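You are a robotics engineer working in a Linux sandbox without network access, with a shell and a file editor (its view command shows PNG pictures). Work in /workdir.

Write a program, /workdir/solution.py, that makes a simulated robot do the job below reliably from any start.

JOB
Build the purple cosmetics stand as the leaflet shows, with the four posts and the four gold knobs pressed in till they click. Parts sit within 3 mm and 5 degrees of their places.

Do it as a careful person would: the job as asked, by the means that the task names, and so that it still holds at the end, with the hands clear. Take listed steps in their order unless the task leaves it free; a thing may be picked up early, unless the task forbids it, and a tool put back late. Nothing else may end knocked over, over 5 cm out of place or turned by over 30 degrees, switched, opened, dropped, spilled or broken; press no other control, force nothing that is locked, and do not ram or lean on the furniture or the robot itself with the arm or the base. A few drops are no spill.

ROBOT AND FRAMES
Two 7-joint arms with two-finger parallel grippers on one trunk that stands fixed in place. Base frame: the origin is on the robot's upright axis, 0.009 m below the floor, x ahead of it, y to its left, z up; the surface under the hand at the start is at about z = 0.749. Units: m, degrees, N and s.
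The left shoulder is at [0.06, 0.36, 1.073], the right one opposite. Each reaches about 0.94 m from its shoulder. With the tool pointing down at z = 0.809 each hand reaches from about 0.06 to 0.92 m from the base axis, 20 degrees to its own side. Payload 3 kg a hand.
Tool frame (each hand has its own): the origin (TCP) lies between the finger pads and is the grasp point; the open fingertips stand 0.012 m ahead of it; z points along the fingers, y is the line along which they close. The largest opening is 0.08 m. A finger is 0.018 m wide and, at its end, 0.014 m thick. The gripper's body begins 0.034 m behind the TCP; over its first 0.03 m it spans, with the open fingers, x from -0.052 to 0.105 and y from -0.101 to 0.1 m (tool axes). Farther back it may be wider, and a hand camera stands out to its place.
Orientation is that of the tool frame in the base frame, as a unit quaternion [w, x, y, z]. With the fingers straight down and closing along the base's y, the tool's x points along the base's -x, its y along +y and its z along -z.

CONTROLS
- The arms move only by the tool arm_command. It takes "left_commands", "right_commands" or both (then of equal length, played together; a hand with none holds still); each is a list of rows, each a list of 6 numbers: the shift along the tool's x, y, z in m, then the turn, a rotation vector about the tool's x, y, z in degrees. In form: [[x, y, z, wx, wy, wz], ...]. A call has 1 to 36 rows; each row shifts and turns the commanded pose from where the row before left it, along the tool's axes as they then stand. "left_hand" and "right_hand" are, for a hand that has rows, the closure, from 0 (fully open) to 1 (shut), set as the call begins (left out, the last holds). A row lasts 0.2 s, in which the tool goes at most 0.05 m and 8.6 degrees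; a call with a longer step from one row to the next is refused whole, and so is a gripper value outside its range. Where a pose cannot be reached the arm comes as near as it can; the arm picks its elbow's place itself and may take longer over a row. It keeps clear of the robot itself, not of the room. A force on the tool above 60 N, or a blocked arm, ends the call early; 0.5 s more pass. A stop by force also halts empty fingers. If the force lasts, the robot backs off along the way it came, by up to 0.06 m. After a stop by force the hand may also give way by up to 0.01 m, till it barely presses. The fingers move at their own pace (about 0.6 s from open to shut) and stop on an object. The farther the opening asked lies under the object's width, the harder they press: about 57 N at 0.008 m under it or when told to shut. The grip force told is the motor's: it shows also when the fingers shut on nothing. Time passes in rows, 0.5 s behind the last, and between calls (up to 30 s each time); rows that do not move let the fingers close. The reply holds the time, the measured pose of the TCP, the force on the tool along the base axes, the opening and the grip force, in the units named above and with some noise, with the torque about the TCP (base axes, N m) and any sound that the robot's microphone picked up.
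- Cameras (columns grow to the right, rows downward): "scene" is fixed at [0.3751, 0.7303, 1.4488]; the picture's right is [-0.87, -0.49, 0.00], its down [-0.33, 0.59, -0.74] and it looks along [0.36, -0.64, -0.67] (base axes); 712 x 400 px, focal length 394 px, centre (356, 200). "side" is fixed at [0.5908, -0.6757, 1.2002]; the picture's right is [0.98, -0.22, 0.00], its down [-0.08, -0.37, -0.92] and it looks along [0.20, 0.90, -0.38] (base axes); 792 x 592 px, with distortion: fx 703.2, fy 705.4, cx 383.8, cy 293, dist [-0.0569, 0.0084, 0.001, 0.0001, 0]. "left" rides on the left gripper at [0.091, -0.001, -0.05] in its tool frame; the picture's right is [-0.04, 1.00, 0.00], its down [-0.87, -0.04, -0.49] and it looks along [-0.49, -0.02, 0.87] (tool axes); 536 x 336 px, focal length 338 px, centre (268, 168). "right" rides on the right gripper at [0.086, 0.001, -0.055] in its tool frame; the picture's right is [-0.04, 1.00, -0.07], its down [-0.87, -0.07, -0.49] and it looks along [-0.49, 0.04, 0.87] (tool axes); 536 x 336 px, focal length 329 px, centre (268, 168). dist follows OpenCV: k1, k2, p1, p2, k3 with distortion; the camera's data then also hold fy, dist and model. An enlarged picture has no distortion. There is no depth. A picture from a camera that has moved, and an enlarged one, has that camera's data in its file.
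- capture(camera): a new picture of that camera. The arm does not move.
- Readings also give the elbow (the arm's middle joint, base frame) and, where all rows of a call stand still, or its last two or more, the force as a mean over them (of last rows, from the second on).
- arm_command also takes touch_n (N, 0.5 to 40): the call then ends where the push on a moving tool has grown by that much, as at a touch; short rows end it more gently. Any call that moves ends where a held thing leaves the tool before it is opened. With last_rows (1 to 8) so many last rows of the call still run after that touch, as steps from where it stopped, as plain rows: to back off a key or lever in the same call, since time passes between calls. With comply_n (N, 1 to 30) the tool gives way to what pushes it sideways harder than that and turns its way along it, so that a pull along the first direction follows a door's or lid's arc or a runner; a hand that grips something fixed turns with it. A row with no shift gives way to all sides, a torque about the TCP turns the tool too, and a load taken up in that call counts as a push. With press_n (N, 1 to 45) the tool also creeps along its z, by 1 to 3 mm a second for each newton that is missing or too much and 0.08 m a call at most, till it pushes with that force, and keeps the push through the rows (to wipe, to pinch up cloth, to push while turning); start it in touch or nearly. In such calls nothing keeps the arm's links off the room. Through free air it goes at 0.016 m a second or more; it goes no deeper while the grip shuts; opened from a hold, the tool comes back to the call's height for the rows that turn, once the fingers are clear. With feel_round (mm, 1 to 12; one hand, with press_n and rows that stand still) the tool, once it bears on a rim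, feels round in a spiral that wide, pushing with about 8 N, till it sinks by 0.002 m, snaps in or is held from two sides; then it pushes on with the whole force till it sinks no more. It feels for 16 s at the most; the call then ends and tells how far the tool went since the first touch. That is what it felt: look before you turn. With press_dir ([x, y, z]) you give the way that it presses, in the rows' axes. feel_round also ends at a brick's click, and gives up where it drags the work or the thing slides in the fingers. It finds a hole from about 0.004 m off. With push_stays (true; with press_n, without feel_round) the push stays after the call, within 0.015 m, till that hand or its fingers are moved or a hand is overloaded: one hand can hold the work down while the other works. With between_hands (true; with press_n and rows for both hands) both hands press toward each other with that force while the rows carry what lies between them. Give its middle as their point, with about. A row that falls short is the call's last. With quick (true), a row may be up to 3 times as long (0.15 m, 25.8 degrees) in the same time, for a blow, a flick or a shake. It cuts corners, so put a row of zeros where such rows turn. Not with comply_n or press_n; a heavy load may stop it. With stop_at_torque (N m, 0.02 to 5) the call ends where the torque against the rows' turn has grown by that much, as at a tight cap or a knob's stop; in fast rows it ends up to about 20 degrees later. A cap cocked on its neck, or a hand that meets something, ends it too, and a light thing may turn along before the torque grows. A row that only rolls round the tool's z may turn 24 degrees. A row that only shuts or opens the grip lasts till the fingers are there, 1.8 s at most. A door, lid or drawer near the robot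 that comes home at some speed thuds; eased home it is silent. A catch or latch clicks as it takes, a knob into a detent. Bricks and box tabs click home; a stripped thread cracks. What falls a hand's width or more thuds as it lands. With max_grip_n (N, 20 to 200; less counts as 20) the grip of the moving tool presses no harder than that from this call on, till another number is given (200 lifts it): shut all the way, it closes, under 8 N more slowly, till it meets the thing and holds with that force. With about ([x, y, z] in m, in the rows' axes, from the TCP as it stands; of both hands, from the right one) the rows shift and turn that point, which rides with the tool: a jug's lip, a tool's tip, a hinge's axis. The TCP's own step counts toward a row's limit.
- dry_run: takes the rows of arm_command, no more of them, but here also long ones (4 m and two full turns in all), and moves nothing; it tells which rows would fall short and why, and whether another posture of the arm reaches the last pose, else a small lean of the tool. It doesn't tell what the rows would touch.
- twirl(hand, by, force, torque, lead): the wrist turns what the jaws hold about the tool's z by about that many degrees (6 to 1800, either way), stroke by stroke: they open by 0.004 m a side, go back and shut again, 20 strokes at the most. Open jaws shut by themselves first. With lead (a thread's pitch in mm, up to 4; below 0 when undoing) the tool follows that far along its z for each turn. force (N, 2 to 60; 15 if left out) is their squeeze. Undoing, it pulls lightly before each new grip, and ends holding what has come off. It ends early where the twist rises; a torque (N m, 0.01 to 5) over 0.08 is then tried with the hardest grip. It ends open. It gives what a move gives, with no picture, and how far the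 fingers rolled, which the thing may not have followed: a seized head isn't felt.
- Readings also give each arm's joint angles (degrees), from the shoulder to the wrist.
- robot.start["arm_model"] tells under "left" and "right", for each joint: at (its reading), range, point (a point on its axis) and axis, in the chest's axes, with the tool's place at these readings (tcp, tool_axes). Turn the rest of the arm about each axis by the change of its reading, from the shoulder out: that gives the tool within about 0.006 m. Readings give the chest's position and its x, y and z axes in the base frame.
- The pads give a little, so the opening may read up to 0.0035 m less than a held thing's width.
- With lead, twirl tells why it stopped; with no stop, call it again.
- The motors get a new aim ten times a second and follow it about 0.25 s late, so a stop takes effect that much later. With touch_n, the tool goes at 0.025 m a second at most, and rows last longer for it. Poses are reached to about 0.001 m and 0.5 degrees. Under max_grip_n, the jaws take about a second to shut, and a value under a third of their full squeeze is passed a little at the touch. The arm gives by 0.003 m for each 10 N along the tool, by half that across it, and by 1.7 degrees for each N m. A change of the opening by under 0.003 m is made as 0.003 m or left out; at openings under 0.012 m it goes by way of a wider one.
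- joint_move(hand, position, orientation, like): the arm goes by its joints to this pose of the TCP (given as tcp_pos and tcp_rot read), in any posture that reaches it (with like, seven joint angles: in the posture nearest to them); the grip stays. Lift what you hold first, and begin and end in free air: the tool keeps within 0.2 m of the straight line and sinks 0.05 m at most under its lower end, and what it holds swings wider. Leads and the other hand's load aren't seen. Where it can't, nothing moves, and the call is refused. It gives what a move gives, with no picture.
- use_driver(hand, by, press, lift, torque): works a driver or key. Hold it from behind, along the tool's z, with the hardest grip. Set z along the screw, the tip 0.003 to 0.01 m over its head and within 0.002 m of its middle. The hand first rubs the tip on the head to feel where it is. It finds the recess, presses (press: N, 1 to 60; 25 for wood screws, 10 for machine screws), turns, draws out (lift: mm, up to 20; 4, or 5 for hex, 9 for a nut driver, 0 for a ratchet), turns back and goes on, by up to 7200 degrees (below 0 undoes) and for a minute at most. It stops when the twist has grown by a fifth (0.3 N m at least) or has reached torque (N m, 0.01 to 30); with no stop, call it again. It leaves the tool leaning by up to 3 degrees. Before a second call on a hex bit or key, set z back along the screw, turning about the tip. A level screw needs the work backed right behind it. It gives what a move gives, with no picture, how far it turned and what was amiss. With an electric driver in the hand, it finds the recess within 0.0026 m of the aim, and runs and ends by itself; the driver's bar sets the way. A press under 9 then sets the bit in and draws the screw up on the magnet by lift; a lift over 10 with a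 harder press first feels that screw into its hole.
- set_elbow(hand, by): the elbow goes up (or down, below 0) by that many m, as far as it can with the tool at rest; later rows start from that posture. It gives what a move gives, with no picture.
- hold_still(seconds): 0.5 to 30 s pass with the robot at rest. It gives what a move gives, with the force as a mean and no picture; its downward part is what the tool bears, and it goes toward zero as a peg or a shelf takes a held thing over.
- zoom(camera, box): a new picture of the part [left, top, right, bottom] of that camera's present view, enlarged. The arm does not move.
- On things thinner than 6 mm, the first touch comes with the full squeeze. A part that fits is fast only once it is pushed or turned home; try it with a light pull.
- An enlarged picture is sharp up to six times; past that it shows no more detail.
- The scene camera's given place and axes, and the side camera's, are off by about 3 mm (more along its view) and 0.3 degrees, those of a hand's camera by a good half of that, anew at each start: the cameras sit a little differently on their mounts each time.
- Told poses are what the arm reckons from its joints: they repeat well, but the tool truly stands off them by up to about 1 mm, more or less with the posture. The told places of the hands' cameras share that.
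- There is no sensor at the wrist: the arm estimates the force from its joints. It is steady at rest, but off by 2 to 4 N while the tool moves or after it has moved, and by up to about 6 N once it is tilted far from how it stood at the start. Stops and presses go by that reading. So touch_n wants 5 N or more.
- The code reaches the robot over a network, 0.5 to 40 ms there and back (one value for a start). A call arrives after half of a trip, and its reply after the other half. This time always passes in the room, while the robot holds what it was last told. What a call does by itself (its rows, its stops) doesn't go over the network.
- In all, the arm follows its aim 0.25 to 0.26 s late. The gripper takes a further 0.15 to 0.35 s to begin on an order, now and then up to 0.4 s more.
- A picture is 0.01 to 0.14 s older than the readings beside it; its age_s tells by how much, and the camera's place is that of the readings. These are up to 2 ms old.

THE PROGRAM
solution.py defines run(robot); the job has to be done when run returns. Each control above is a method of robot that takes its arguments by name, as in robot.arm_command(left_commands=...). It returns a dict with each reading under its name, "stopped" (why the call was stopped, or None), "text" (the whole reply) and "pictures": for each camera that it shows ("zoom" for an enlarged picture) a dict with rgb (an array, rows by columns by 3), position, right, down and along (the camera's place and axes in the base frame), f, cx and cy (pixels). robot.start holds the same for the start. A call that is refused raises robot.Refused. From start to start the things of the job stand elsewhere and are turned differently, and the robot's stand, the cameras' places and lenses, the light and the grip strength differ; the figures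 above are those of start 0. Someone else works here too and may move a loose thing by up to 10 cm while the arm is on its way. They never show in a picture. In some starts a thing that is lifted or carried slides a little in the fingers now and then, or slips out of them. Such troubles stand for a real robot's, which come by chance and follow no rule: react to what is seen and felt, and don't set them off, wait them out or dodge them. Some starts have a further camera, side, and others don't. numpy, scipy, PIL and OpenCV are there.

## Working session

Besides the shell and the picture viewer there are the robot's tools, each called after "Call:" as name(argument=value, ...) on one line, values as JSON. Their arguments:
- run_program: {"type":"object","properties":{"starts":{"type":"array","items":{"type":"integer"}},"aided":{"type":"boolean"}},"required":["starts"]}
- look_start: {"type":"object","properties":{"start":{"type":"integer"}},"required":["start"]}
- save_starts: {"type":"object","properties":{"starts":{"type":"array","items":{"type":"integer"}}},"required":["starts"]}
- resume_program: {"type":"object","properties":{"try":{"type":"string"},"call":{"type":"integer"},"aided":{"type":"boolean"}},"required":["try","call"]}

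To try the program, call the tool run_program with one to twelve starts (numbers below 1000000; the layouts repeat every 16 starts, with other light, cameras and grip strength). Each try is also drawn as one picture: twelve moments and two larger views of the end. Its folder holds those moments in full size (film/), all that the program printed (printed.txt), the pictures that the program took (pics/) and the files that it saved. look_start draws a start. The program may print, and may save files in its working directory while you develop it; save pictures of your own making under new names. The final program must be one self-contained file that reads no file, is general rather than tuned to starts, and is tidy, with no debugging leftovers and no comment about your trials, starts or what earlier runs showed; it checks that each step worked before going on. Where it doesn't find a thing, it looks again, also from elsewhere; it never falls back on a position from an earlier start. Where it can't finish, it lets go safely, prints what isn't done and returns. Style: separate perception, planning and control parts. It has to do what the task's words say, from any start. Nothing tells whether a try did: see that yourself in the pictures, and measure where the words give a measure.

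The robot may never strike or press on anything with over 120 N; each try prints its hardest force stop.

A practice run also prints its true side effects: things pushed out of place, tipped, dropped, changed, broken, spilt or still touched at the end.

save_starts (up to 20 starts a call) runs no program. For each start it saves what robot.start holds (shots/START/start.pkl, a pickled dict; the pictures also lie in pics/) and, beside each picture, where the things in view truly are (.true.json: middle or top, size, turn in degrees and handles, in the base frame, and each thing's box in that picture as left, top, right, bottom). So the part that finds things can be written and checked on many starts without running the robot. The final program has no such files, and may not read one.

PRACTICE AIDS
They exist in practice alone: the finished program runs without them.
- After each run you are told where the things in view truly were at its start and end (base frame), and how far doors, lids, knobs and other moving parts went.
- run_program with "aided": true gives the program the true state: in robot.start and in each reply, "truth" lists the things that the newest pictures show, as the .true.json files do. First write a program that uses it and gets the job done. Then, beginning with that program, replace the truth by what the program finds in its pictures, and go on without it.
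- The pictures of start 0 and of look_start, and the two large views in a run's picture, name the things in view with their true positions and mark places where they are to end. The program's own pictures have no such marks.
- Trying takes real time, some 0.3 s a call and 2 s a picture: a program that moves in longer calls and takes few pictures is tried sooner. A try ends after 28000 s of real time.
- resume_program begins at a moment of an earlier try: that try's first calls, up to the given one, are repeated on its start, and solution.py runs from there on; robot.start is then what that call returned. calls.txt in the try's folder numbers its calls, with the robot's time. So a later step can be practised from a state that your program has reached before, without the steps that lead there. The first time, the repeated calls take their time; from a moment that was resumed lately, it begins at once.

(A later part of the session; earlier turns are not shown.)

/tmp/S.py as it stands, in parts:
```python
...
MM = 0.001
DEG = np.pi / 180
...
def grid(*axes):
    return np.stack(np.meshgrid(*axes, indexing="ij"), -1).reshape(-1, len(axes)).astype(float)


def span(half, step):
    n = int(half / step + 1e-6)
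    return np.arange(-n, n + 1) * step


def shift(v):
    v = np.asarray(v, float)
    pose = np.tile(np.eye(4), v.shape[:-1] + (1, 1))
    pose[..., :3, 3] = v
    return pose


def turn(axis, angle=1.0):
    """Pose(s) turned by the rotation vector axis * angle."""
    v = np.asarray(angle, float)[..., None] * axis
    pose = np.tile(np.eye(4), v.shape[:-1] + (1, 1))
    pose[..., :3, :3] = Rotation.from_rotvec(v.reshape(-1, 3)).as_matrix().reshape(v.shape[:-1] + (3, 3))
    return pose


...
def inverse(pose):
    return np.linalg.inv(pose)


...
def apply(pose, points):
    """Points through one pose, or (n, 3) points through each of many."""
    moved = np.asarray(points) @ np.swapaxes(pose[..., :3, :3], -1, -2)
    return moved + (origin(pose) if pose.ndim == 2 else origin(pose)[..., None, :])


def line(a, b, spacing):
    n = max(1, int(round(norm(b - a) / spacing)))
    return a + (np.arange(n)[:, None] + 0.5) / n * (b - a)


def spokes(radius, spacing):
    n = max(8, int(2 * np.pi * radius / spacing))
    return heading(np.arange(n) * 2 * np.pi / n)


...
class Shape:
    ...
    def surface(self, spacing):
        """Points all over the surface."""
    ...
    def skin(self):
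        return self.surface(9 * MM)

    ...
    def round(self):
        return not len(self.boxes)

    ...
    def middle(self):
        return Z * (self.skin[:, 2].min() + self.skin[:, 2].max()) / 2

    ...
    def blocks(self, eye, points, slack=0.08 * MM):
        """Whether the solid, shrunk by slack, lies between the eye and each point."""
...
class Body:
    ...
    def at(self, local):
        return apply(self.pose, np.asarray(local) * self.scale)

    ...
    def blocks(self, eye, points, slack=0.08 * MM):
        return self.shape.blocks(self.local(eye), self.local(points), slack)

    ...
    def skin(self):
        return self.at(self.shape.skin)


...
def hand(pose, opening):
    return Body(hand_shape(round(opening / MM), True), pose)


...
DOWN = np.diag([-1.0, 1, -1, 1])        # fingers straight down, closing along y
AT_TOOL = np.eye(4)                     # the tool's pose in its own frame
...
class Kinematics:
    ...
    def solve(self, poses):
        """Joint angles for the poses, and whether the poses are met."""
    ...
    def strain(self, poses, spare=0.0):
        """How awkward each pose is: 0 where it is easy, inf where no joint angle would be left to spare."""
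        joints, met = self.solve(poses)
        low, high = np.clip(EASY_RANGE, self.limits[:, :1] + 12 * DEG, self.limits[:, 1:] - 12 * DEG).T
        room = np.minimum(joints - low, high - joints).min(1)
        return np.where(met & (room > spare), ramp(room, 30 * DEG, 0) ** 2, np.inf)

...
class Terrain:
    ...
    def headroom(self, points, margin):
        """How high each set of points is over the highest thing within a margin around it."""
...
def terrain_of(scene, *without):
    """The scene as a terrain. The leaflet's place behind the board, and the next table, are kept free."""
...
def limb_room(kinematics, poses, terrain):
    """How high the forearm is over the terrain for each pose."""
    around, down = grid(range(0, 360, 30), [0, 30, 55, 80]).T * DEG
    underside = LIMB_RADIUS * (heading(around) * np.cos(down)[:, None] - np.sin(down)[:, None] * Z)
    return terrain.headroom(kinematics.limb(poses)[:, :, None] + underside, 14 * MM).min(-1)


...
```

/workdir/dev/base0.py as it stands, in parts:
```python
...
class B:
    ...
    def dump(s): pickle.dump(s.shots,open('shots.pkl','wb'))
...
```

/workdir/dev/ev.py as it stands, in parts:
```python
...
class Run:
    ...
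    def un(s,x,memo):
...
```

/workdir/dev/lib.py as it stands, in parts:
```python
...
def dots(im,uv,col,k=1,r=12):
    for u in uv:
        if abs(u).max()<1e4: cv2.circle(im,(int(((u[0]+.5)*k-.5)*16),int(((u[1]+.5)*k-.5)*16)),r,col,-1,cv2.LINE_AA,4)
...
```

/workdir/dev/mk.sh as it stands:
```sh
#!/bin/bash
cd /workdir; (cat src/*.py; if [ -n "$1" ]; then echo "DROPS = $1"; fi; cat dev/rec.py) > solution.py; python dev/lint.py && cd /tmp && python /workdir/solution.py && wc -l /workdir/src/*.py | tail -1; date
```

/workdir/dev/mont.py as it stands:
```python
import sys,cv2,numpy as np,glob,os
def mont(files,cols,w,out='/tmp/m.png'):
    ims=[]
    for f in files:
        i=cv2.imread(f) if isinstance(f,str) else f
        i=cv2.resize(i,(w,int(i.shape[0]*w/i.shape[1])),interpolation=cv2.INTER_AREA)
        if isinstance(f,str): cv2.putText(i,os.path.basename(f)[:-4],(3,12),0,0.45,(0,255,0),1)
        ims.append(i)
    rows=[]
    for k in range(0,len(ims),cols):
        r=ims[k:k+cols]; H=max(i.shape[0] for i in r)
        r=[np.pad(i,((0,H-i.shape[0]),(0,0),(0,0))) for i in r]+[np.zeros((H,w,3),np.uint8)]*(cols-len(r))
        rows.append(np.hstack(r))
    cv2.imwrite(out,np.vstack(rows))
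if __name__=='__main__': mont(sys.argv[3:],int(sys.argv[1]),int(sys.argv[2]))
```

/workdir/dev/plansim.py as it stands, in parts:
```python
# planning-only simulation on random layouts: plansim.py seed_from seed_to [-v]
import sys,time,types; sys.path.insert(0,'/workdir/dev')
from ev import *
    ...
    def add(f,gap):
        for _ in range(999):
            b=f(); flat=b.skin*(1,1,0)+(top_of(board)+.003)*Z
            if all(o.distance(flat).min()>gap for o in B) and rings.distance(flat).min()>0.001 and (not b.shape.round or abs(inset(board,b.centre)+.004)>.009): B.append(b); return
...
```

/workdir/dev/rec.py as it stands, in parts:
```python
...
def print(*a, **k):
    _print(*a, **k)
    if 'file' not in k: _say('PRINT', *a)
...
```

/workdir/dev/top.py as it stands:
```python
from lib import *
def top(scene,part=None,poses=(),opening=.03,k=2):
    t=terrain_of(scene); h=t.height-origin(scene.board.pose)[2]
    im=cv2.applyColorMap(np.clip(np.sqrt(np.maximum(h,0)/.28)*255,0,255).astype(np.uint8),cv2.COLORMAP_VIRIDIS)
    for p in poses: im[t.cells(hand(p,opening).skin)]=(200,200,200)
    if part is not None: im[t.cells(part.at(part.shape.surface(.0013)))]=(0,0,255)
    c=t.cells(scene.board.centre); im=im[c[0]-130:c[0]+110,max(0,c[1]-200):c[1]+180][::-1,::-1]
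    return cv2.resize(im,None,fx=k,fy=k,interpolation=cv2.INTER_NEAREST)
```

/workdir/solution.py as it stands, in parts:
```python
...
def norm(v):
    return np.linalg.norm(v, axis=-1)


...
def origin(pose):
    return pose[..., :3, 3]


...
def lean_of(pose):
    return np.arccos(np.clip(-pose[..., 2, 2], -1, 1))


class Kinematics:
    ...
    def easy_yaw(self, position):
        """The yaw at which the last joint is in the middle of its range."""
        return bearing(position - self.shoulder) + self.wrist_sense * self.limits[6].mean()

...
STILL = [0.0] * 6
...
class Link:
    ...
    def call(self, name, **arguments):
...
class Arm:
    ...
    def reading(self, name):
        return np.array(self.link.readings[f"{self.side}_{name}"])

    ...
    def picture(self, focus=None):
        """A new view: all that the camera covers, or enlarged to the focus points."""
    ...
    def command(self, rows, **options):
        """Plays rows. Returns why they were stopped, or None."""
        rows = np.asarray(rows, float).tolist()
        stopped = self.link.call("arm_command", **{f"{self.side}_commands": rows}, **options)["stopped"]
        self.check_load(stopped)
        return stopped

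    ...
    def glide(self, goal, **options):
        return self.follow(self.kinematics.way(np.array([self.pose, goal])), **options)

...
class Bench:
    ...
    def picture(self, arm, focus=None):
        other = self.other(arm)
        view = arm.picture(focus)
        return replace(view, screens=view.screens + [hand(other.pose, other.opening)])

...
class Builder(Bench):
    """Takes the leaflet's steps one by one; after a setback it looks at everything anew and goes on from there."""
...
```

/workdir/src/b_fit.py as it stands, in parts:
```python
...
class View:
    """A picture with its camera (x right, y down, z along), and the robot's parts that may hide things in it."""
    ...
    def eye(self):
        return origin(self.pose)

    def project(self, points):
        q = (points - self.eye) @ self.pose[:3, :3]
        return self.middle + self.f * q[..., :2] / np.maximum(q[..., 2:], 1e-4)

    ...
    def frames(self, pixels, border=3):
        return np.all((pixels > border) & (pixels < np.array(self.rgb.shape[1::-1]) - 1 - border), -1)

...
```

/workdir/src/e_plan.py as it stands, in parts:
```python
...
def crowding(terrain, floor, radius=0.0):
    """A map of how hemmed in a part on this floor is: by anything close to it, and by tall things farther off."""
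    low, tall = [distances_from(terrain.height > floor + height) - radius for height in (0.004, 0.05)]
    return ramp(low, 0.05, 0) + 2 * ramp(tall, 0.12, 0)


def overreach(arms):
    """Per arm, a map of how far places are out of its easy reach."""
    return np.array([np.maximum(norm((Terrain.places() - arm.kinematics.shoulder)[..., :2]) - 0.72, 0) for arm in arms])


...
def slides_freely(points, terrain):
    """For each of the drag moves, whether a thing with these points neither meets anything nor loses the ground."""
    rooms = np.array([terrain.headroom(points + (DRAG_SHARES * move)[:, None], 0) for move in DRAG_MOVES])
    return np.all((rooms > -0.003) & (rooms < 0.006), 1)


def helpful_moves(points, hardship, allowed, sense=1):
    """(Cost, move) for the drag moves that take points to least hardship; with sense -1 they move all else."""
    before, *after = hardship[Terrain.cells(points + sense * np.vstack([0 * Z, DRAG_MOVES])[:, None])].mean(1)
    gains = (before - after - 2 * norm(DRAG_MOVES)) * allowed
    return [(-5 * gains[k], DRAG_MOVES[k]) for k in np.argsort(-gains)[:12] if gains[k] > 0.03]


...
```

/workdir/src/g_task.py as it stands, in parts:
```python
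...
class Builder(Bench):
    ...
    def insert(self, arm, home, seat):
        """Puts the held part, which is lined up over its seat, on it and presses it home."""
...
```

View /workdir/runs/030_start113/film.png

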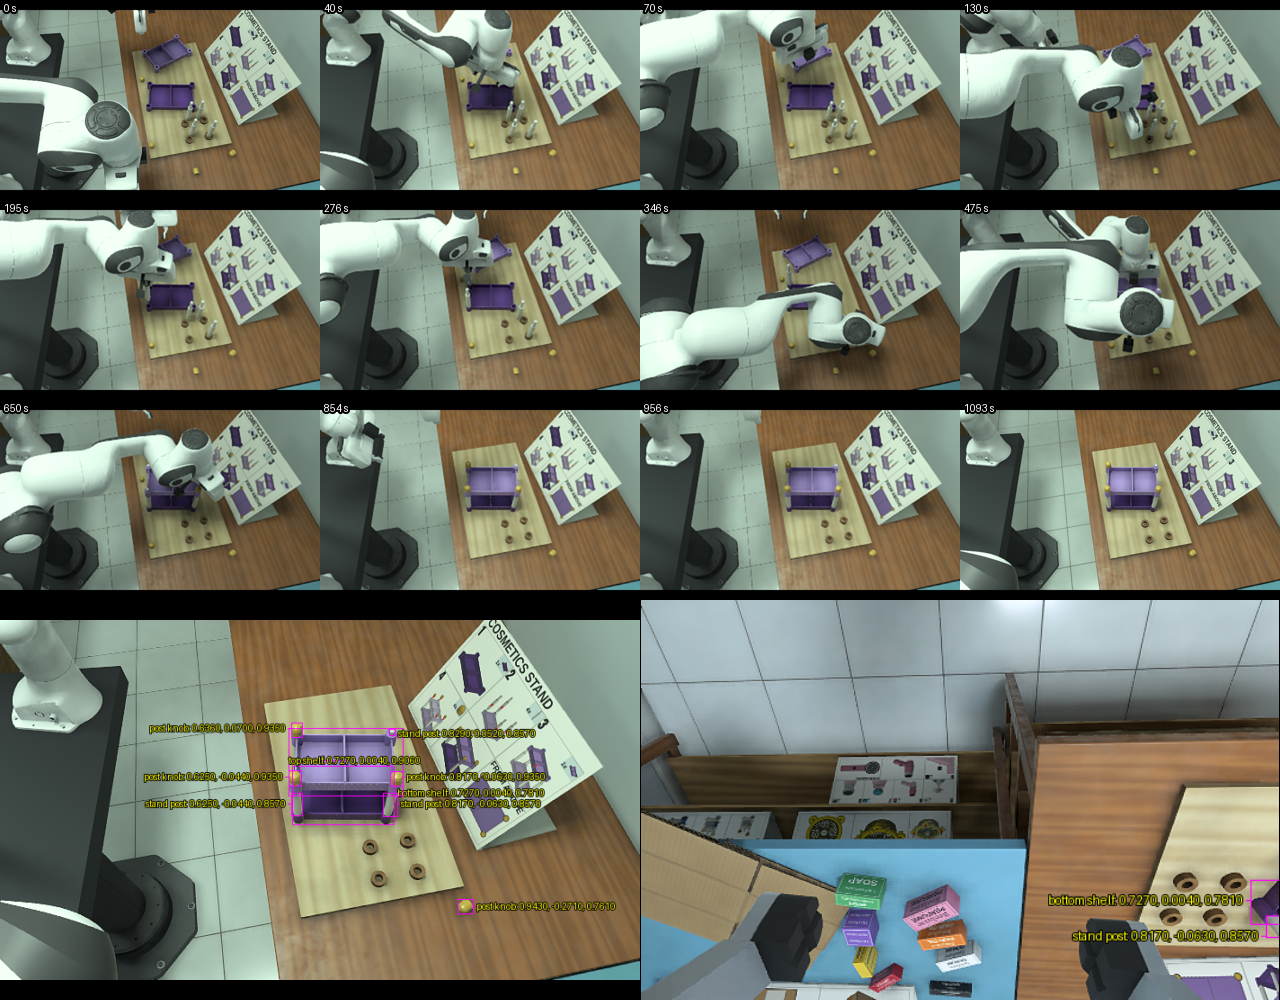

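```bash
cd /workdir; cat dev/dropsim.py; cat > /tmp/t5.py <<'E'
import sys,time,re; sys.path.insert(0,'/workdir/dev')
from ev import *
from top import top
r=Run('030_start113'); arms,scene,part=r[99]
print(np.degrees(arms[1].kinematics.limits), arms[1].kinematics.shoulder)
terrain=terrain_of(scene,part); skin=part.at(part.shape.surface(5*MM))
hardship = crowding(terrain, skin[:, 2].min()) + 120 * overreach(arms).min(0) ** 2
al=slides_freely(skin,terrain); print(al.reshape(3,-1).astype(int)); print(helpful_moves(skin,hardship,al))
yaw, pitch, x, z = grid(range(0, 360, 10), span(60, 7.5), span(6, 3), [3, 6, 9]).T
poses = shift(part.centre) @ turn(Z, yaw * DEG) @ turn(Y, pitch * DEG) @ DOWN @ shift(np.column_stack([x, 0 * x, -z]) * MM)
k=arms[1].kinematics; j,met=k.solve(poses); st=k.strain(poses); hr=terrain.headroom(apply(poses,hand(AT_TOOL,.035).skin),2*MM); lr=limb_room(k,poses,terrain)
for i in np.flatnonzero(met&(hr>-0.004)): print(yaw[i],pitch[i],x[i],z[i],np.degrees(j[i]).round(),st[i],'%.1f %.1f'%(hr[i]*1000,lr[i]*1000))
r2=Run('030_start128'); a2,s2,p2=r2[139]
mont([top(scene,part),top(s2,p2)],2,760)
E
python /tmp/t5.py | head -70
```

```text
# planning-only simulation of dropped parts: dropsim.py from to [kinds]
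from plansim import *
def dropped(seed,kind):
    g=np.random.default_rng(seed+1000); u=g.uniform; sc=layout(seed); b=Sim(sc); b.site_ready=True
    sites=building_sites(b.arms,sc); sc.bottom=replace(sc.bottom,pose=sites[0].pose)
    sc.loose=[p for p in sc.loose if p.shape is not KNOB or sc.bottom.distance(p.centre)>.04]
    if kind=='p':
        k=g.integers(0,4); sc.seated=set(g.permutation(4)[:k].tolist()); posts=[p for p in sc.loose if p.shape is POST]
        for p in posts: sc.loose.remove(p)
        sc.seated=set(g.permutation(4)[:3].tolist()); shape=POST; tilt=90
    else:
        sc.seated=set(range(5))|set((5+g.permutation(4)[:3]).tolist()); sc.loose=[]; shape=KNOB; tilt=g.choice([0,90,90,90,90,150.5,180])
    sc.home=set(sc.seated); b.clicked=set(sc.seated); s=sc.board.scale
    while True:
        body=Body(shape,turn(Z,u(0,7))@turn(Y,tilt*DEG),s); body=body.moved(shift(-body.centre*(1,1,0)-Z*body.at(shape.surface(1.3*MM))[:,2].min()))
        if kind=='t': p=sc.seat(4).at(np.array([u(-80,80),u(-45,45),4.3])*MM)
        else:
            p=sc.bottom.centre+heading(u(0,7))*u(.08,.2) if u()<.6 else sc.board.at(np.array([u(0,380),u(-230,170),0])*MM)
            p[2]=ground(sc.board,p)
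        body=body.moved(shift(p)); obs=sc.bodies()+[sc.board]; pts=lambda b:b.at(shape.surface(2.5*MM))+.0004*Z
        free=lambda b:all(o.distance(pts(b)).min()>0 for o in obs) and sc.board.local(pts(b))[:,1].max()<.165 and (kind=='t' or ground(sc.board,b.centre)==p[2])
        if not free(body) or (kind!='t' and np.all(np.abs(sc.bottom.local(body.centre)[:2])<(.096,.058))): continue
        w=heading(bearing(body.axis)+np.pi/2 if tilt==90 else u(0,7))
        if w@(sc.bottom.centre-body.centre)<0 and kind!='t' and u()<.7: w=-w
        for _ in range(int(u(0,120))):
            if not free(body.moved(shift(w*MM))): break
            body=body.moved(shift(w*MM))
        sc.loose.append(squared(body,sc.board)); return b,sc.loose[-1]
if __name__=='__main__':
  for seed in range(int(sys.argv[1]),int(sys.argv[2])):
    for kind in sys.argv[3]:
        b,p=dropped(seed,kind); sc=b.scene; t=time.time(); n=len(b.undone())
        info='t%d gap%.0f board%s r%.2f'%(p.tilt/DEG+.5,1000*sc.bottom.distance(p.skin).min(),(sc.board.local(p.centre)[:2]*1000).round().astype(int).tolist(),norm((p.centre-b.nearest(p).kinematics.shoulder)[:2]))+(' in%s'%(sc.bottom.local(p.centre)[:2]*1000).round() if kind=='t' else '')
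        try:
            for _ in range(16):
                if len(b.undone())==n: b.attempt(b.step)
        except KeyboardInterrupt: pass
        print(seed,kind,'FAIL' if len(b.undone())==n else 'ok','%ds'%(time.time()-t),info,' '.join(b.log),flush=True)
[[-164.  164.]
 [ -99.   99.]
 [-164.  164.]
 [   6.  174.]
 [-164.  164.]
 [ -33.  179.]
 [-209.  119.]] [ 0.0601 -0.36    1.073 ]
[[1 1 1 1 1 1 1 1 1 1 1 1 1 1 1 1 1 1 1 1 1 1 1 1]
 [1 1 1 1 0 0 0 0 0 0 1 1 1 1 1 1 1 1 1 1 1 1 1 1]
 [1 1 1 0 0 0 0 0 0 0 0 1 1 1 1 1 1 1 1 1 1 1 1 1]]
[(np.float64(-15.498648519297074), array([-0.0676, -0.0181,  0.    ])), (np.float64(-15.095563209692395), array([-0.0606, -0.035 ,  0.    ])), (np.float64(-14.027396811515242), array([-0.07,  0.  ,  0.  ])), (np.float64(-13.804718905874756), array([-0.0495, -0.0495,  0.    ])), (np.float64(-11.783677262050254), array([-0.035 , -0.0606,  0.    ])), (np.float64(-11.219014498159567), array([-0.0676,  0.0181,  0.    ])), (np.float64(-9.944193730623343), array([-0.0346, -0.02  ,  0.    ])), (np.float64(-9.807844589653937), array([-0.0386, -0.0104,  0.    ])), (np.float64(-9.211635768280077), array([-0.0283, -0.0283,  0.    ])), (np.float64(-9.062644065014334), array([-0.0181, -0.0676,  0.    ])), (np.float64(-8.659672598873742), array([-0.04,  0.  ,  0.  ])), (np.float64(-7.915212675667882), array([-0.02  , -0.0346,  0.    ]))]
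0.0 -30.0 3.0 9.0 [ 6. 89.  0. 27. -5. 34. 10.] inf -1.5 62.3
0.0 -30.0 6.0 9.0 [ 6. 85.  0. 35. -6. 31. 10.] inf -3.0 60.5
10.0 -30.0 3.0 9.0 [ 5. 89.  0. 27.  4. 34. -7.] inf -1.5 72.3
10.0 -30.0 6.0 9.0 [ 6. 85.  0. 35.  4. 31. -8.] inf -3.0 71.1
20.0 -30.0 6.0 9.0 [  5.  89.   0.  27.  13.  36. -24.] inf -3.0 82.3
160.0 37.5 -6.0 6.0 [   7.   87.    0.   32.  -33.   31. -129.] inf -3.8 34.3
160.0 37.5 -6.0 9.0 [   7.   84.    0.   37.  -34.   29. -127.] inf -1.4 37.1
160.0 37.5 -3.0 6.0 [   7.   90.    0.   26.  -31.   33. -132.] inf -2.0 35.5
160.0 37.5 -3.0 9.0 [   7.   86.    0.   34.  -33.   30. -129.] inf 0.4 38.6
160.0 37.5 0.0 9.0 [   7.   88.    0.   29.  -31.   32. -131.] inf 2.2 39.9
160.0 45.0 6.0 9.0 [   6.   85.    0.   36.  -48.   25. -115.] inf -2.8 23.7
170.0 30.0 -6.0 9.0 [   7.   89.    0.   27.  -14.   36. -154.] inf 1.4 65.0
170.0 37.5 -6.0 6.0 [   6.   83.    0.   41.  -26.   22. -143.] inf -2.4 32.7
170.0 37.5 -6.0 9.0 [   6.   81.    0.   43.  -27.   21. -142.] 0.9109920717840956 0.0 37.4
170.0 37.5 -3.0 3.0 [   6.   86.    0.   35.  -24.   24. -145.] inf -2.9 32.2
170.0 37.5 -3.0 6.0 [   6.   84.    0.   39.  -25.   23. -144.] inf -0.5 34.5
170.0 37.5 -3.0 9.0 [   6.   82.    0.   42.  -26.   22. -143.] inf 1.9 36.9
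170.0 37.5 0.0 3.0 [   6.   89.    0.   30.  -22.   26. -147.] inf -1.1 34.2
170.0 37.5 0.0 6.0 [   6.   85.    0.   36.  -24.   24. -145.] inf 1.3 36.4
170.0 37.5 0.0 9.0 [   6.   83.    0.   40.  -25.   23. -144.] inf 3.7 38.7
170.0 37.5 3.0 6.0 [   6.   87.    0.   33.  -23.   26. -146.] inf 3.1 38.4
170.0 37.5 3.0 9.0 [   6.   84.    0.   37.  -24.   24. -145.] inf 5.5 40.6
170.0 37.5 6.0 6.0 [   6.   91.    0.   26.  -21.   28. -149.] inf 5.0 40.5
170.0 37.5 6.0 9.0 [   6.   86.    0.   34.  -23.   25. -146.] inf 7.3 42.6
170.0 45.0 -6.0 9.0 [   4.   81.    0.   45.  -48.   14. -123.] inf -2.1 11.1
170.0 45.0 -3.0 6.0 [   4.   83.    0.   42.  -44.   14. -126.] 0.9901728621015075 -2.1 9.8
170.0 45.0 -3.0 9.0 [   4.   82.    0.   44.  -46.   14. -125.] inf 0.0 12.6
170.0 45.0 0.0 3.0 [   5.   86.    0.   38.  -41.   16. -130.] inf -2.1 8.7
170.0 45.0 0.0 6.0 [   4.   84.    0.   41.  -43.   15. -128.] inf 0.0 11.5
170.0 45.0 0.0 9.0 [   4.   82.    0.   43.  -45.   14. -126.] 0.9785056873350404 2.1 14.2
170.0 45.0 3.0 3.0 [   5.   86.    0.   37.  -39.   16. -131.] inf 0.0 10.4
170.0 45.0 3.0 6.0 [   4.   84.    0.   40.  -41.   15. -129.] inf 2.1 13.1
170.0 45.0 3.0 9.0 [   4.   83.    0.   42.  -43.   15. -127.] 0.9801298513340491 4.3 15.9
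170.0 45.0 6.0 3.0 [   5.   87.    0.   35.  -38.   17. -133.] inf 2.1 12.2
170.0 45.0 6.0 6.0 [   5.   85.    0.   38.  -40.   16. -131.] inf 4.3 14.8
170.0 45.0 6.0 9.0 [   4.   83.    0.   41.  -42.   15. -129.] inf 6.4 17.5
170.0 52.5 0.0 6.0 [   3.   85.    0.   38.  -67.   11. -106.] inf -3.7 5.3
170.0 52.5 0.0 9.0 [   3.   84.    0.   41.  -69.   11. -103.] inf -2.2 9.7
170.0 52.5 3.0 3.0 [   3.   88.    0.   35.  -62.   12. -111.] inf -3.2 1.7
170.0 52.5 3.0 6.0 [   3.   86.    0.   38.  -65.   11. -107.] inf -1.3 6.3
170.0 52.5 3.0 9.0 [   3.   84.    0.   40.  -68.   11. -104.] inf 0.5 10.7
170.0 52.5 6.0 3.0 [   3.   88.    0.   34.  -60.   12. -112.] inf -0.8 2.7
170.0 52.5 6.0 6.0 [   3.   86.    0.   37.  -64.   12. -109.] inf 1.0 7.3
170.0 52.5 6.0 9.0 [   3.   84.    0.   39.  -66.   11. -106.] inf 2.9 11.7
180.0 30.0 -6.0 6.0 [   6.   89.    0.   27.   -5.   34. -170.] inf -1.2 58.1
180.0 30.0 -6.0 9.0 [   6.   85.    0.   35.   -6.   31. -170.] inf 1.4 60.4
180.0 30.0 -3.0 9.0 [   6.   89.    0.   27.   -5.   34. -170.] inf 2.9 62.2
180.0 37.5 -6.0 6.0 [   5.   82.    0.   44.  -12.   17. -165.] 0.8433996359611203 -2.4 38.1
180.0 37.5 -6.0 9.0 [   5.   80.    0.   47.  -12.   16. -164.] 0.8891767759019786 0.0 40.2
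180.0 37.5 -3.0 3.0 [   6.   85.    0.   40.  -11.   19. -166.] inf -2.9 38.1
180.0 37.5 -3.0 6.0 [   5.   83.    0.   43.  -11.   18. -165.] 0.9629646837481277 -0.5 40.2
180.0 37.5 -3.0 9.0 [   5.   81.    0.   45.  -12.   17. -165.] 0.8323930743587232 1.9 42.3
180.0 37.5 0.0 3.0 [   6.   86.    0.   37.  -10.   20. -166.] inf -1.1 40.2
180.0 37.5 0.0 6.0 [   6.   84.    0.   40.  -11.   19. -166.] inf 1.3 42.3
180.0 37.5 0.0 9.0 [   5.   82.    0.   43.  -11.   18. -165.] 0.9171560623324044 3.7 44.4
180.0 37.5 3.0 3.0 [   6.   88.    0.   33.   -9.   22. -167.] inf 0.7 42.4
180.0 37.5 3.0 6.0 [   6.   85.    0.   38.  -10.   20. -166.] inf 3.1 44.4
180.0 37.5 3.0 9.0 [   6.   83.    0.   41.  -11.   19. -166.] inf 5.5 46.5
180.0 37.5 6.0 3.0 [   6.   91.    0.   27.   -8.   25. -168.] inf 2.6 44.8
```

View /tmp/m.png

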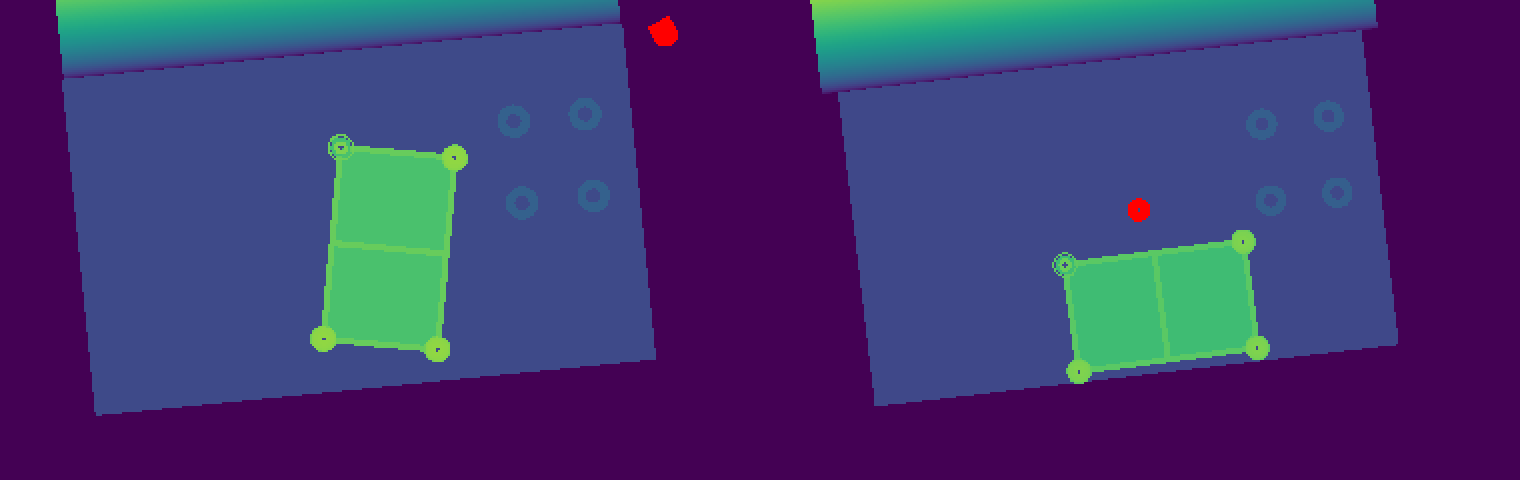

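```bash
cd /workdir; (OMP_NUM_THREADS=1 python dev/dropsim.py 0 50 k > /tmp/dk0.txt 2>&1 &) ; ls shots | tr '\n' ' '; cat > /tmp/t6.py <<'E'
import sys,time,re; sys.path.insert(0,'/workdir/dev')
from ev import *
c=[]
for run in ('030_start113','030_start121','030_start124','030_start128','030_start129'):
    r=Run(run); seen=set()
    def walk(x):
        if isinstance(x,tuple) and x and isinstance(x[0],str) and x[0]=='View':
            if x[2] in seen: return
            seen.add(x[2]); h=[s for s in x[6] if s[1][1]=='hand']
            if not h: return
            P=h[0][2]; v=View('x',np.zeros((336,536,3)),x[3],x[4],x[5]); p=apply(P,np.array([[0,0,-.146],[.05,0,-.146],[-.05,0,-.146],[0,.05,-.146],[0,-.05,-.146]]))
            if v.frames(v.project(p)).all() and x[4]<400: c.append((run,x,apply(inverse(P),v.eye[None])[0]))
        elif isinstance(x,(list,tuple)):
            for y in x: walk(y)
    for e in r.events: walk(e[1])
print(len(c)); ims=[]
for run,x,e in c[:9]:
    v=Run(run).un(x,{}); print(run,x[2],e); h=[s for s in v.screens if s.shape.name=='hand'][0]
    im=v.rgb[...,::-1].copy(); 
    for z in (-.128,-.165): dots(im,v.project(h.at(.085*spokes(.085,.01)+z*Z)),(0,255,0))
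    dots(im,v.project(h.at(line(-.146*Z,-.146*Z+.1*Y,.005))),(0,0,255)); dots(im,v.project(h.at(line(-.146*Z,-.146*Z+.1*X,.005))),(255,0,0)); ims.append(im)
mont(ims,3,536)
E
python /tmp/t6.py
```

```text
0 1 10 11 12 13 14 15 16 17 18 19 2 20 21 22 23 24 25 26 27 28 29 3 30 31 33 36 4 49 5 6 7 8 9 1
030_start129 66 [-0.3168 -0.7104  0.1902]
```

View /tmp/m.png

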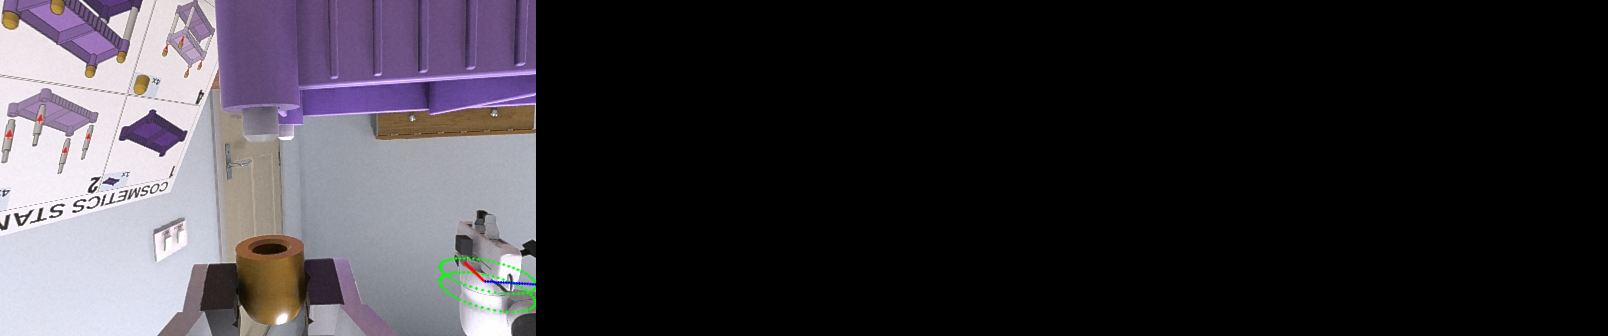

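```bash
cd /workdir; (cat src/*.py; cat <<'E'

def run(robot):
    import pickle
    b=Builder(robot); L,R=b.arms; out=[]
    R.glide(shift([0.6,-0.2,0.96])@DOWN)
    cam=np.eye(4); along=np.array([0.1,-1,0]); along/=norm(along); down=Z; cam[:3,:3]=np.transpose([np.cross(down,along),down,along]); cam[:3,3]=np.array([0.6,-0.2,1.13])-0.5*along
    goal=cam@turn(X,-7*DEG)@inverse(L.mount); print(goal, lean_of(goal)/DEG)
    L.link.call("joint_move",hand='left',position=origin(goal).tolist(),orientation=np.roll(Rotation.from_matrix(goal[:3,:3]).as_quat(),1).tolist())
    e=R.kinematics.easy_yaw(origin(R.pose)); print(e/DEG)
    for yaw in (-90,-45,0,45,90,135,180):
        R.glide(shift([0.6,-0.2,0.96])@turn(Z,yaw*DEG)@DOWN); R.command([STILL]*2)
        v=L.picture(); out.append(dict(rgb=v.rgb,pose=v.pose,f=v.f,middle=v.middle,tool=R.pose,j=R.reading('joint angles')))
        v=L.picture(apply(R.pose,grid([-.12,.12],[-.12,.12],[0,-.22]))); out.append(dict(rgb=v.rgb,pose=v.pose,f=v.f,middle=v.middle,tool=R.pose,j=R.reading('joint angles')))
    pickle.dump(out,open('w.pkl','wb'))
E
) > solution.py
```

```text
(no output)
```

Call:
run_program(starts=[0], aided=true)

```text
start 0: the program ran to its end; ended at 31 s after 32 calls; force stops 0; side effects: none; picture: runs/031_start0/film.png
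truly, at the start (base frame, m): bottom shelf middle [0.747, 0.086, 0.778], turned 98.0 degrees; top shelf middle [0.662, 0.363, 0.776], turned 146.0 degrees; stand post middle [0.767, -0.038, 0.833], turned 163.0 degrees; stand post middle [0.843, -0.051, 0.833], turned 30.0 degrees; stand post middle [0.784, -0.104, 0.833], turned -14.0 degrees; stand post middle [0.856, -0.09, 0.833], turned 120.0 degrees; post knob middle [0.775, -0.161, 0.774], turned 152.0 degrees; post knob middle [0.898, -0.189, 0.76], turned -170.0 degrees; post knob middle [0.604, 0.098, 0.774], turned -69.0 degrees; post knob middle [0.663, -0.014, 0.774], turned 154.0 degrees; stand board middle [0.748, 0.092, 0.761], turned -83.0 degrees
truly, at the end (base frame, m): bottom shelf middle [0.747, 0.086, 0.778], turned 98.0 degrees; top shelf middle [0.662, 0.363, 0.776], turned 146.0 degrees; stand post middle [0.767, -0.038, 0.833], turned 163.0 degrees; stand post middle [0.843, -0.051, 0.833], turned 30.0 degrees; stand post middle [0.784, -0.104, 0.833], turned -14.0 degrees; stand post middle [0.856, -0.09, 0.833], turned 120.0 degrees; post knob middle [0.775, -0.161, 0.774], turned 152.0 degrees; post knob middle [0.898, -0.189, 0.76], turned -170.0 degrees; post knob middle [0.604, 0.098, 0.774], turned -69.0 degrees; post knob middle [0.663, -0.014, 0.774], turned 154.0 degrees; stand board middle [0.748, 0.092, 0.761], turned -83.0 degrees
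[[-0.08182039  0.99270266  0.08858242  0.56478291]
 [ 0.37533767  0.11302832 -0.91997078  0.21849626]
 [-0.92326976 -0.04202405 -0.38184673  1.19417617]
 [ 0.          0.          0.          1.        ]] 67.55187972903042
61.49460687943519
```

```bash
cd /workdir; dev/mk.sh; cat > /tmp/t7.py <<'E'
import sys,time,re; sys.path.insert(0,'/workdir/dev')
from lib import *
W=pickle.load(open('/workdir/runs/031_start0/w.pkl','rb')); ims=[]
for w in W[1::2][:6]:
    v=View('l',w['rgb'],w['pose'],w['f'],w['middle']); h=hand(w['tool'],.08); k=1.5
    im=cv2.resize(v.rgb[...,::-1],None,fx=k,fy=k,interpolation=cv2.INTER_CUBIC)
    u,vv=np.meshgrid(np.arange(im.shape[1]),np.arange(im.shape[0])); d=np.dstack([((u+.5)/k-.5-v.middle[0])/v.f,((vv+.5)/k-.5-v.middle[1])/v.f,np.ones_like(u)]).reshape(-1,3)
    m=h.blocks(v.eye,apply(v.pose,d*2)).reshape(u.shape).astype(np.uint8)
    cv2.drawContours(im,cv2.findContours(m,cv2.RETR_LIST,cv2.CHAIN_APPROX_NONE)[0],-1,(0,255,0),1)
    dots(im,v.project(h.at(line(-.146*Z,-.146*Z+.1*Y,.01))),(0,0,255),k,24); dots(im,v.project(h.at(line(-.146*Z,-.146*Z+.1*X,.01))),(255,0,0),k,24); ims.append(im[::-1,::-1]); print(w['j'])
mont(ims,2,804)
E
python /tmp/t7.py
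```

```text
  2287 total
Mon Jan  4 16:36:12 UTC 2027
[ 17.9  10.4  -1.5 122.6   0.2  46.9 106.4]
[ 14.2  10.3   2.4 122.8  -0.6  46.8  61.9]
[ 10.4  10.5   6.2 122.6  -1.4  46.9  17.3]
[  6.6  10.7  10.1 122.5  -2.4  47.1 -26.8]
[  2.7  10.7  14.1 122.7  -3.5  46.7 -71.2]
[  -1.2   11.1   18.1  122.3   -4.9   47.4 -114.7]
```

View /tmp/m.png

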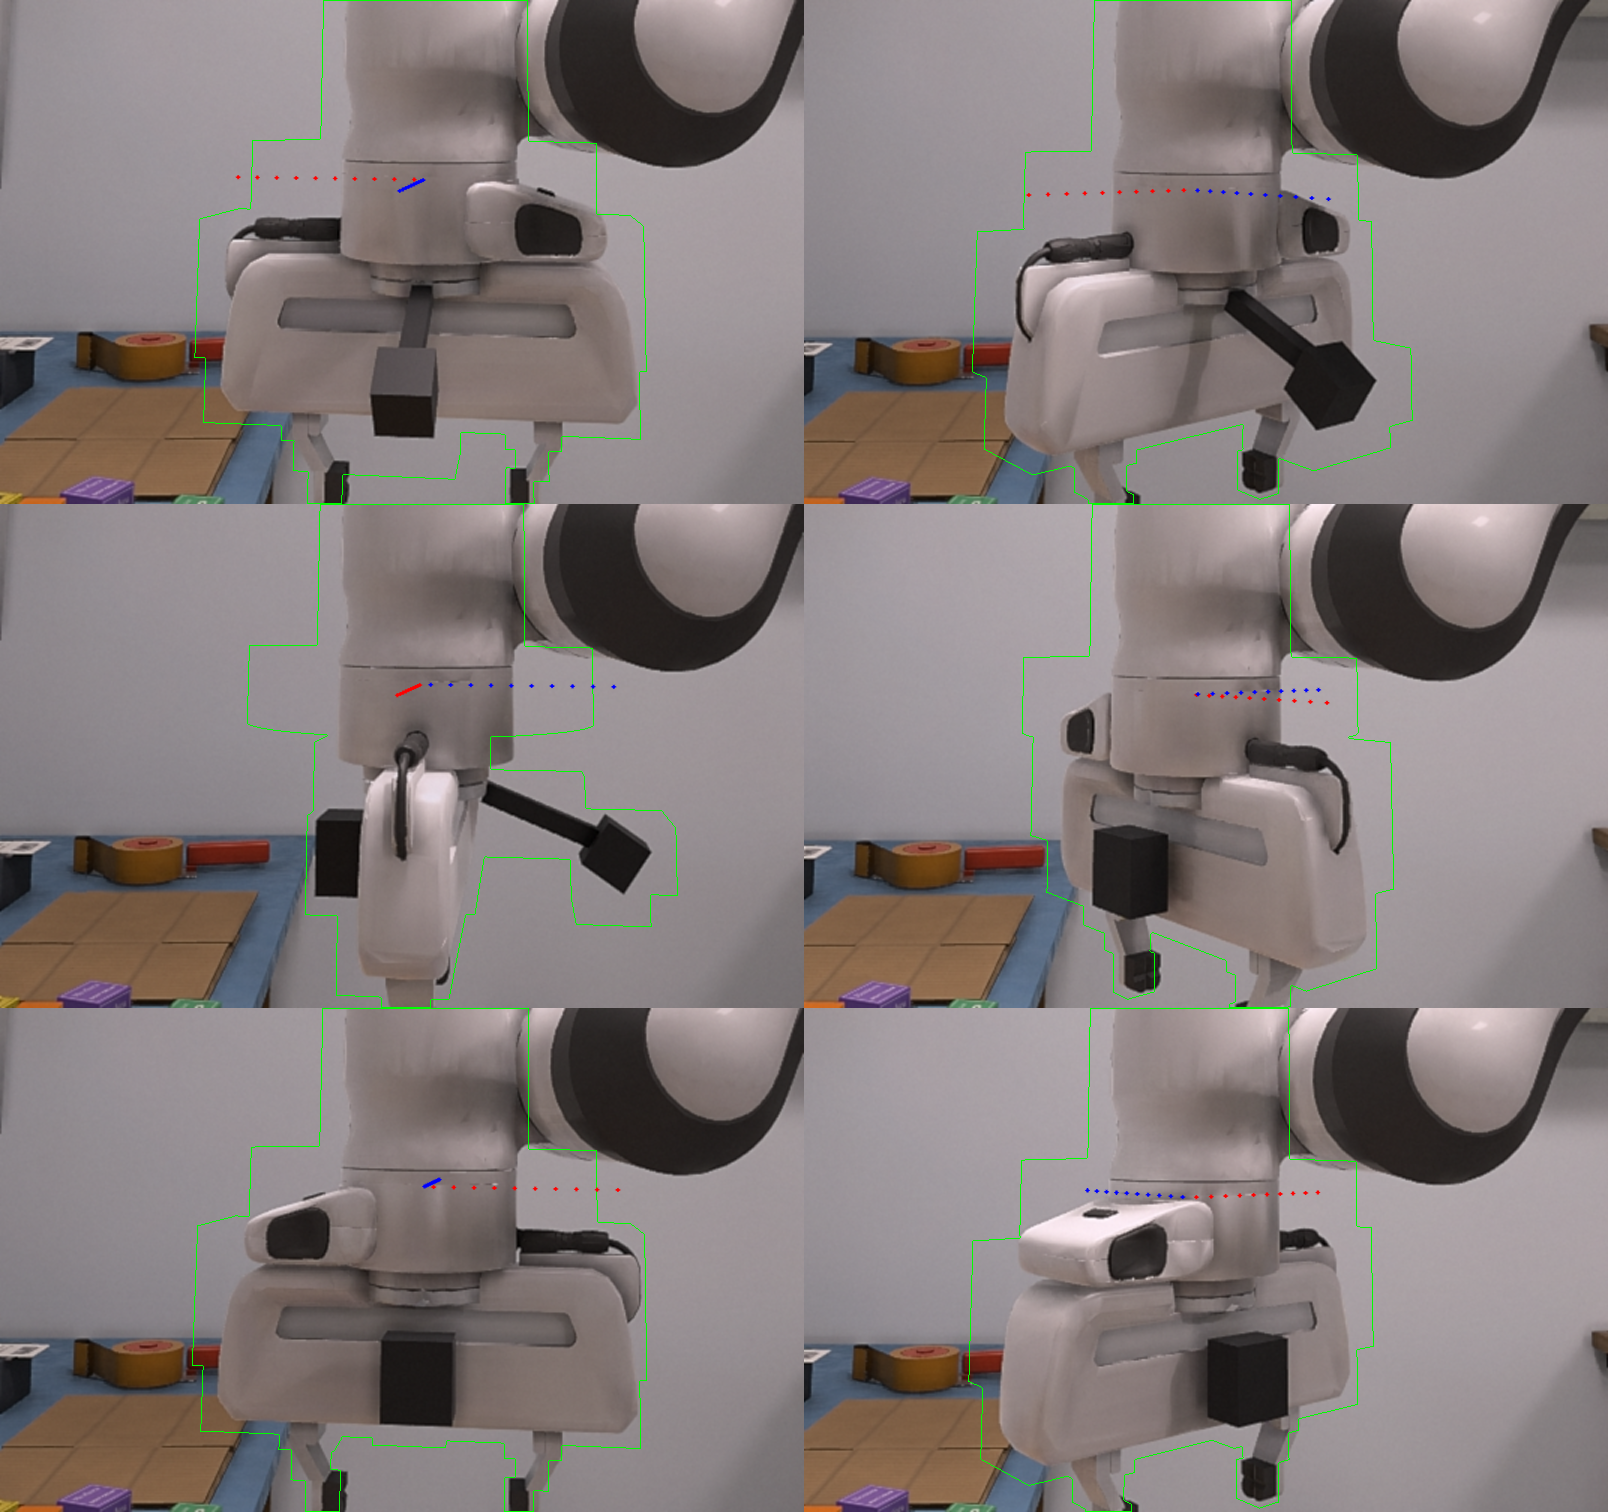

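```bash
cd /workdir; cat /tmp/dk0.txt | cut -c1-200 | grep FAIL; grep -c ' ok ' /tmp/dk0.txt; python - <<'E'
import json,glob,numpy as np
for s in (1,17,33,49,0,16):
    P=[]
    for f in glob.glob(f'/workdir/shots/{s}/pics/*.true.json'):
        d=json.load(open(f)); d=d if isinstance(d,list) else d.get('things',d)
        for t in d:
            if t['name']=='post knob' and t['centre'][0]>.75 and t['centre'] not in P: P.append(t['centre'])
    print(s,P)
E
grep -h 'likely_knobs' runs/0[23]*_start{1,113,129}/log.txt | cut -c1-220 | sed 's/board.*->//' | head -20
```

```text
10
1 [[0.926, -0.259, 0.761], [0.784, -0.287, 0.762]]
17 [[0.91, -0.265, 0.762], [0.813, -0.298, 0.761]]
33 [[0.923, -0.259, 0.761], [0.807, -0.317, 0.761]]
49 [[0.924, -0.31, 0.761], [0.782, -0.263, 0.761]]
0 [[0.775, -0.161, 0.774], [0.898, -0.189, 0.76]]
16 [[0.775, -0.161, 0.774], [0.898, -0.19, 0.76]]
  38   93.9    #5 likely_knobs  [603, 113, 777] [624, -213, 777] [784, -286, 770] [925, -254, 762] (0.5s)
 140  285.2    #32 likely_knobs  [602, 112, 777] [624, -213, 777] [784, -286, 770] [924, -257, 766] (0.5s)
 388  703.2    #80 likely_knobs  [824, -285, 762] [921, -256, 765] [395, -205, 768] [757, -85, 898] [728, 80, 761] (0.9s)
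 422  807.7    #93 likely_knobs  [926, -255, 762] [663, 76, 907] [646, 47, 761] [671, -176, 777] (0.8s)
 467  945.8    #106 likely_knobs  [644, -162, 777] [921, -257, 766] [786, -236, 759] [398, -199, 769] [726, 85, 763] (0.9s)
  37   95.6    #5 likely_knobs  [624, -213, 777] [603, 113, 777] [784, -287, 770] [926, -255, 762] [1150, 356, 775] (0.5s)
 228  433.8    #49 likely_knobs  [624, -213, 777] [602, 112, 777] [784, -287, 770] [924, -257, 766] (0.4s)
 381  759.9    #82 likely_knobs  [784, -287, 770] [929, -248, 768] [394, -207, 769] (0.8s)
 422  886.1    #94 likely_knobs  [935, -250, 762] [634, -239, 779] [702, 73, 773] [396, -198, 769] (0.7s)
 471 1000.5    #108 likely_knobs  [930, -248, 768] [710, 71, 907] (1.1s)
 479 1035.1    #113 likely_knobs  [690, -38, 761] [931, -249, 767] [1122, 523, 762] [826, 95, 757] [642, -522, 784] [645, 50, 903] (1.0s)
 490 1085.0    #119 likely_knobs  [930, -247, 768] [686, -38, 762] [662, 72, 907] [791, -96, 777] [723, -446, 777] [757, -95, 760] [403, -200, 773] (1.2s)
 497 1117.5    #124 likely_knobs  [931, -249, 767] [686, -38, 762] [394, -204, 769] [824, 96, 757] [1111, 477, 778] (0.9s)
 504 1149.3    #129 likely_knobs  [931, -248, 768] [758, -91, 758] [686, -37, 762] [401, -203, 772] [623, -496, 756] (1.1s)
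 511 1181.4    #134 likely_knobs  [930, -247, 769] [686, -43, 761] [1122, 525, 762] [783, -99, 760] (0.8s)
 518 1213.8    #139 likely_knobs  [930, -249, 769] [656, -56, 906] [392, -203, 770] (0.9s)
 525 1247.2    #144 likely_knobs  [932, -250, 765] [393, -208, 769] [656, -54, 904] (1.0s)
 533 1278.4    #149 likely_knobs  [931, -248, 766] [640, -52, 905] [712, 67, 906] (1.1s)
 539 1305.7    #154 likely_knobs  [930, -248, 766] [709, 72, 907] (1.0s)
 546 1334.0    #159 likely_knobs  [930, -248, 767] [610, -374, 775] (1.0s)
```

Call:
save_starts(starts=[145,161,177,193,209,225,241,257,273,289,305,321])

```text
shots/145: start.pkl, pics/000_scene.true.json, pics/000_right.true.json, pics/000_left.true.json, pics/000_side.true.json
shots/161: start.pkl, pics/000_scene.true.json, pics/000_right.true.json, pics/000_left.true.json, pics/000_side.true.json
shots/177: start.pkl, pics/000_scene.true.json, pics/000_right.true.json, pics/000_left.true.json, pics/000_side.true.json
shots/193: start.pkl, pics/000_scene.true.json, pics/000_right.true.json, pics/000_left.true.json, pics/000_side.true.json
shots/209: start.pkl, pics/000_scene.true.json, pics/000_right.true.json, pics/000_left.true.json, pics/000_side.true.json
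shots/225: start.pkl, pics/000_scene.true.json, pics/000_right.true.json, pics/000_left.true.json, pics/000_side.true.json
shots/241: start.pkl, pics/000_scene.true.json, pics/000_right.true.json, pics/000_left.true.json, pics/000_side.true.json
shots/257: start.pkl, pics/000_scene.true.json, pics/000_right.true.json, pics/000_left.true.json, pics/000_side.true.json
shots/273: start.pkl, pics/000_scene.true.json, pics/000_right.true.json, pics/000_left.true.json, pics/000_side.true.json
shots/289: start.pkl, pics/000_scene.true.json, pics/000_right.true.json, pics/000_left.true.json, pics/000_side.true.json
shots/305: start.pkl, pics/000_scene.true.json, pics/000_right.true.json, pics/000_left.true.json, pics/000_side.true.json
shots/321: start.pkl, pics/000_scene.true.json, pics/000_right.true.json, pics/000_left.true.json, pics/000_side.true.json
```

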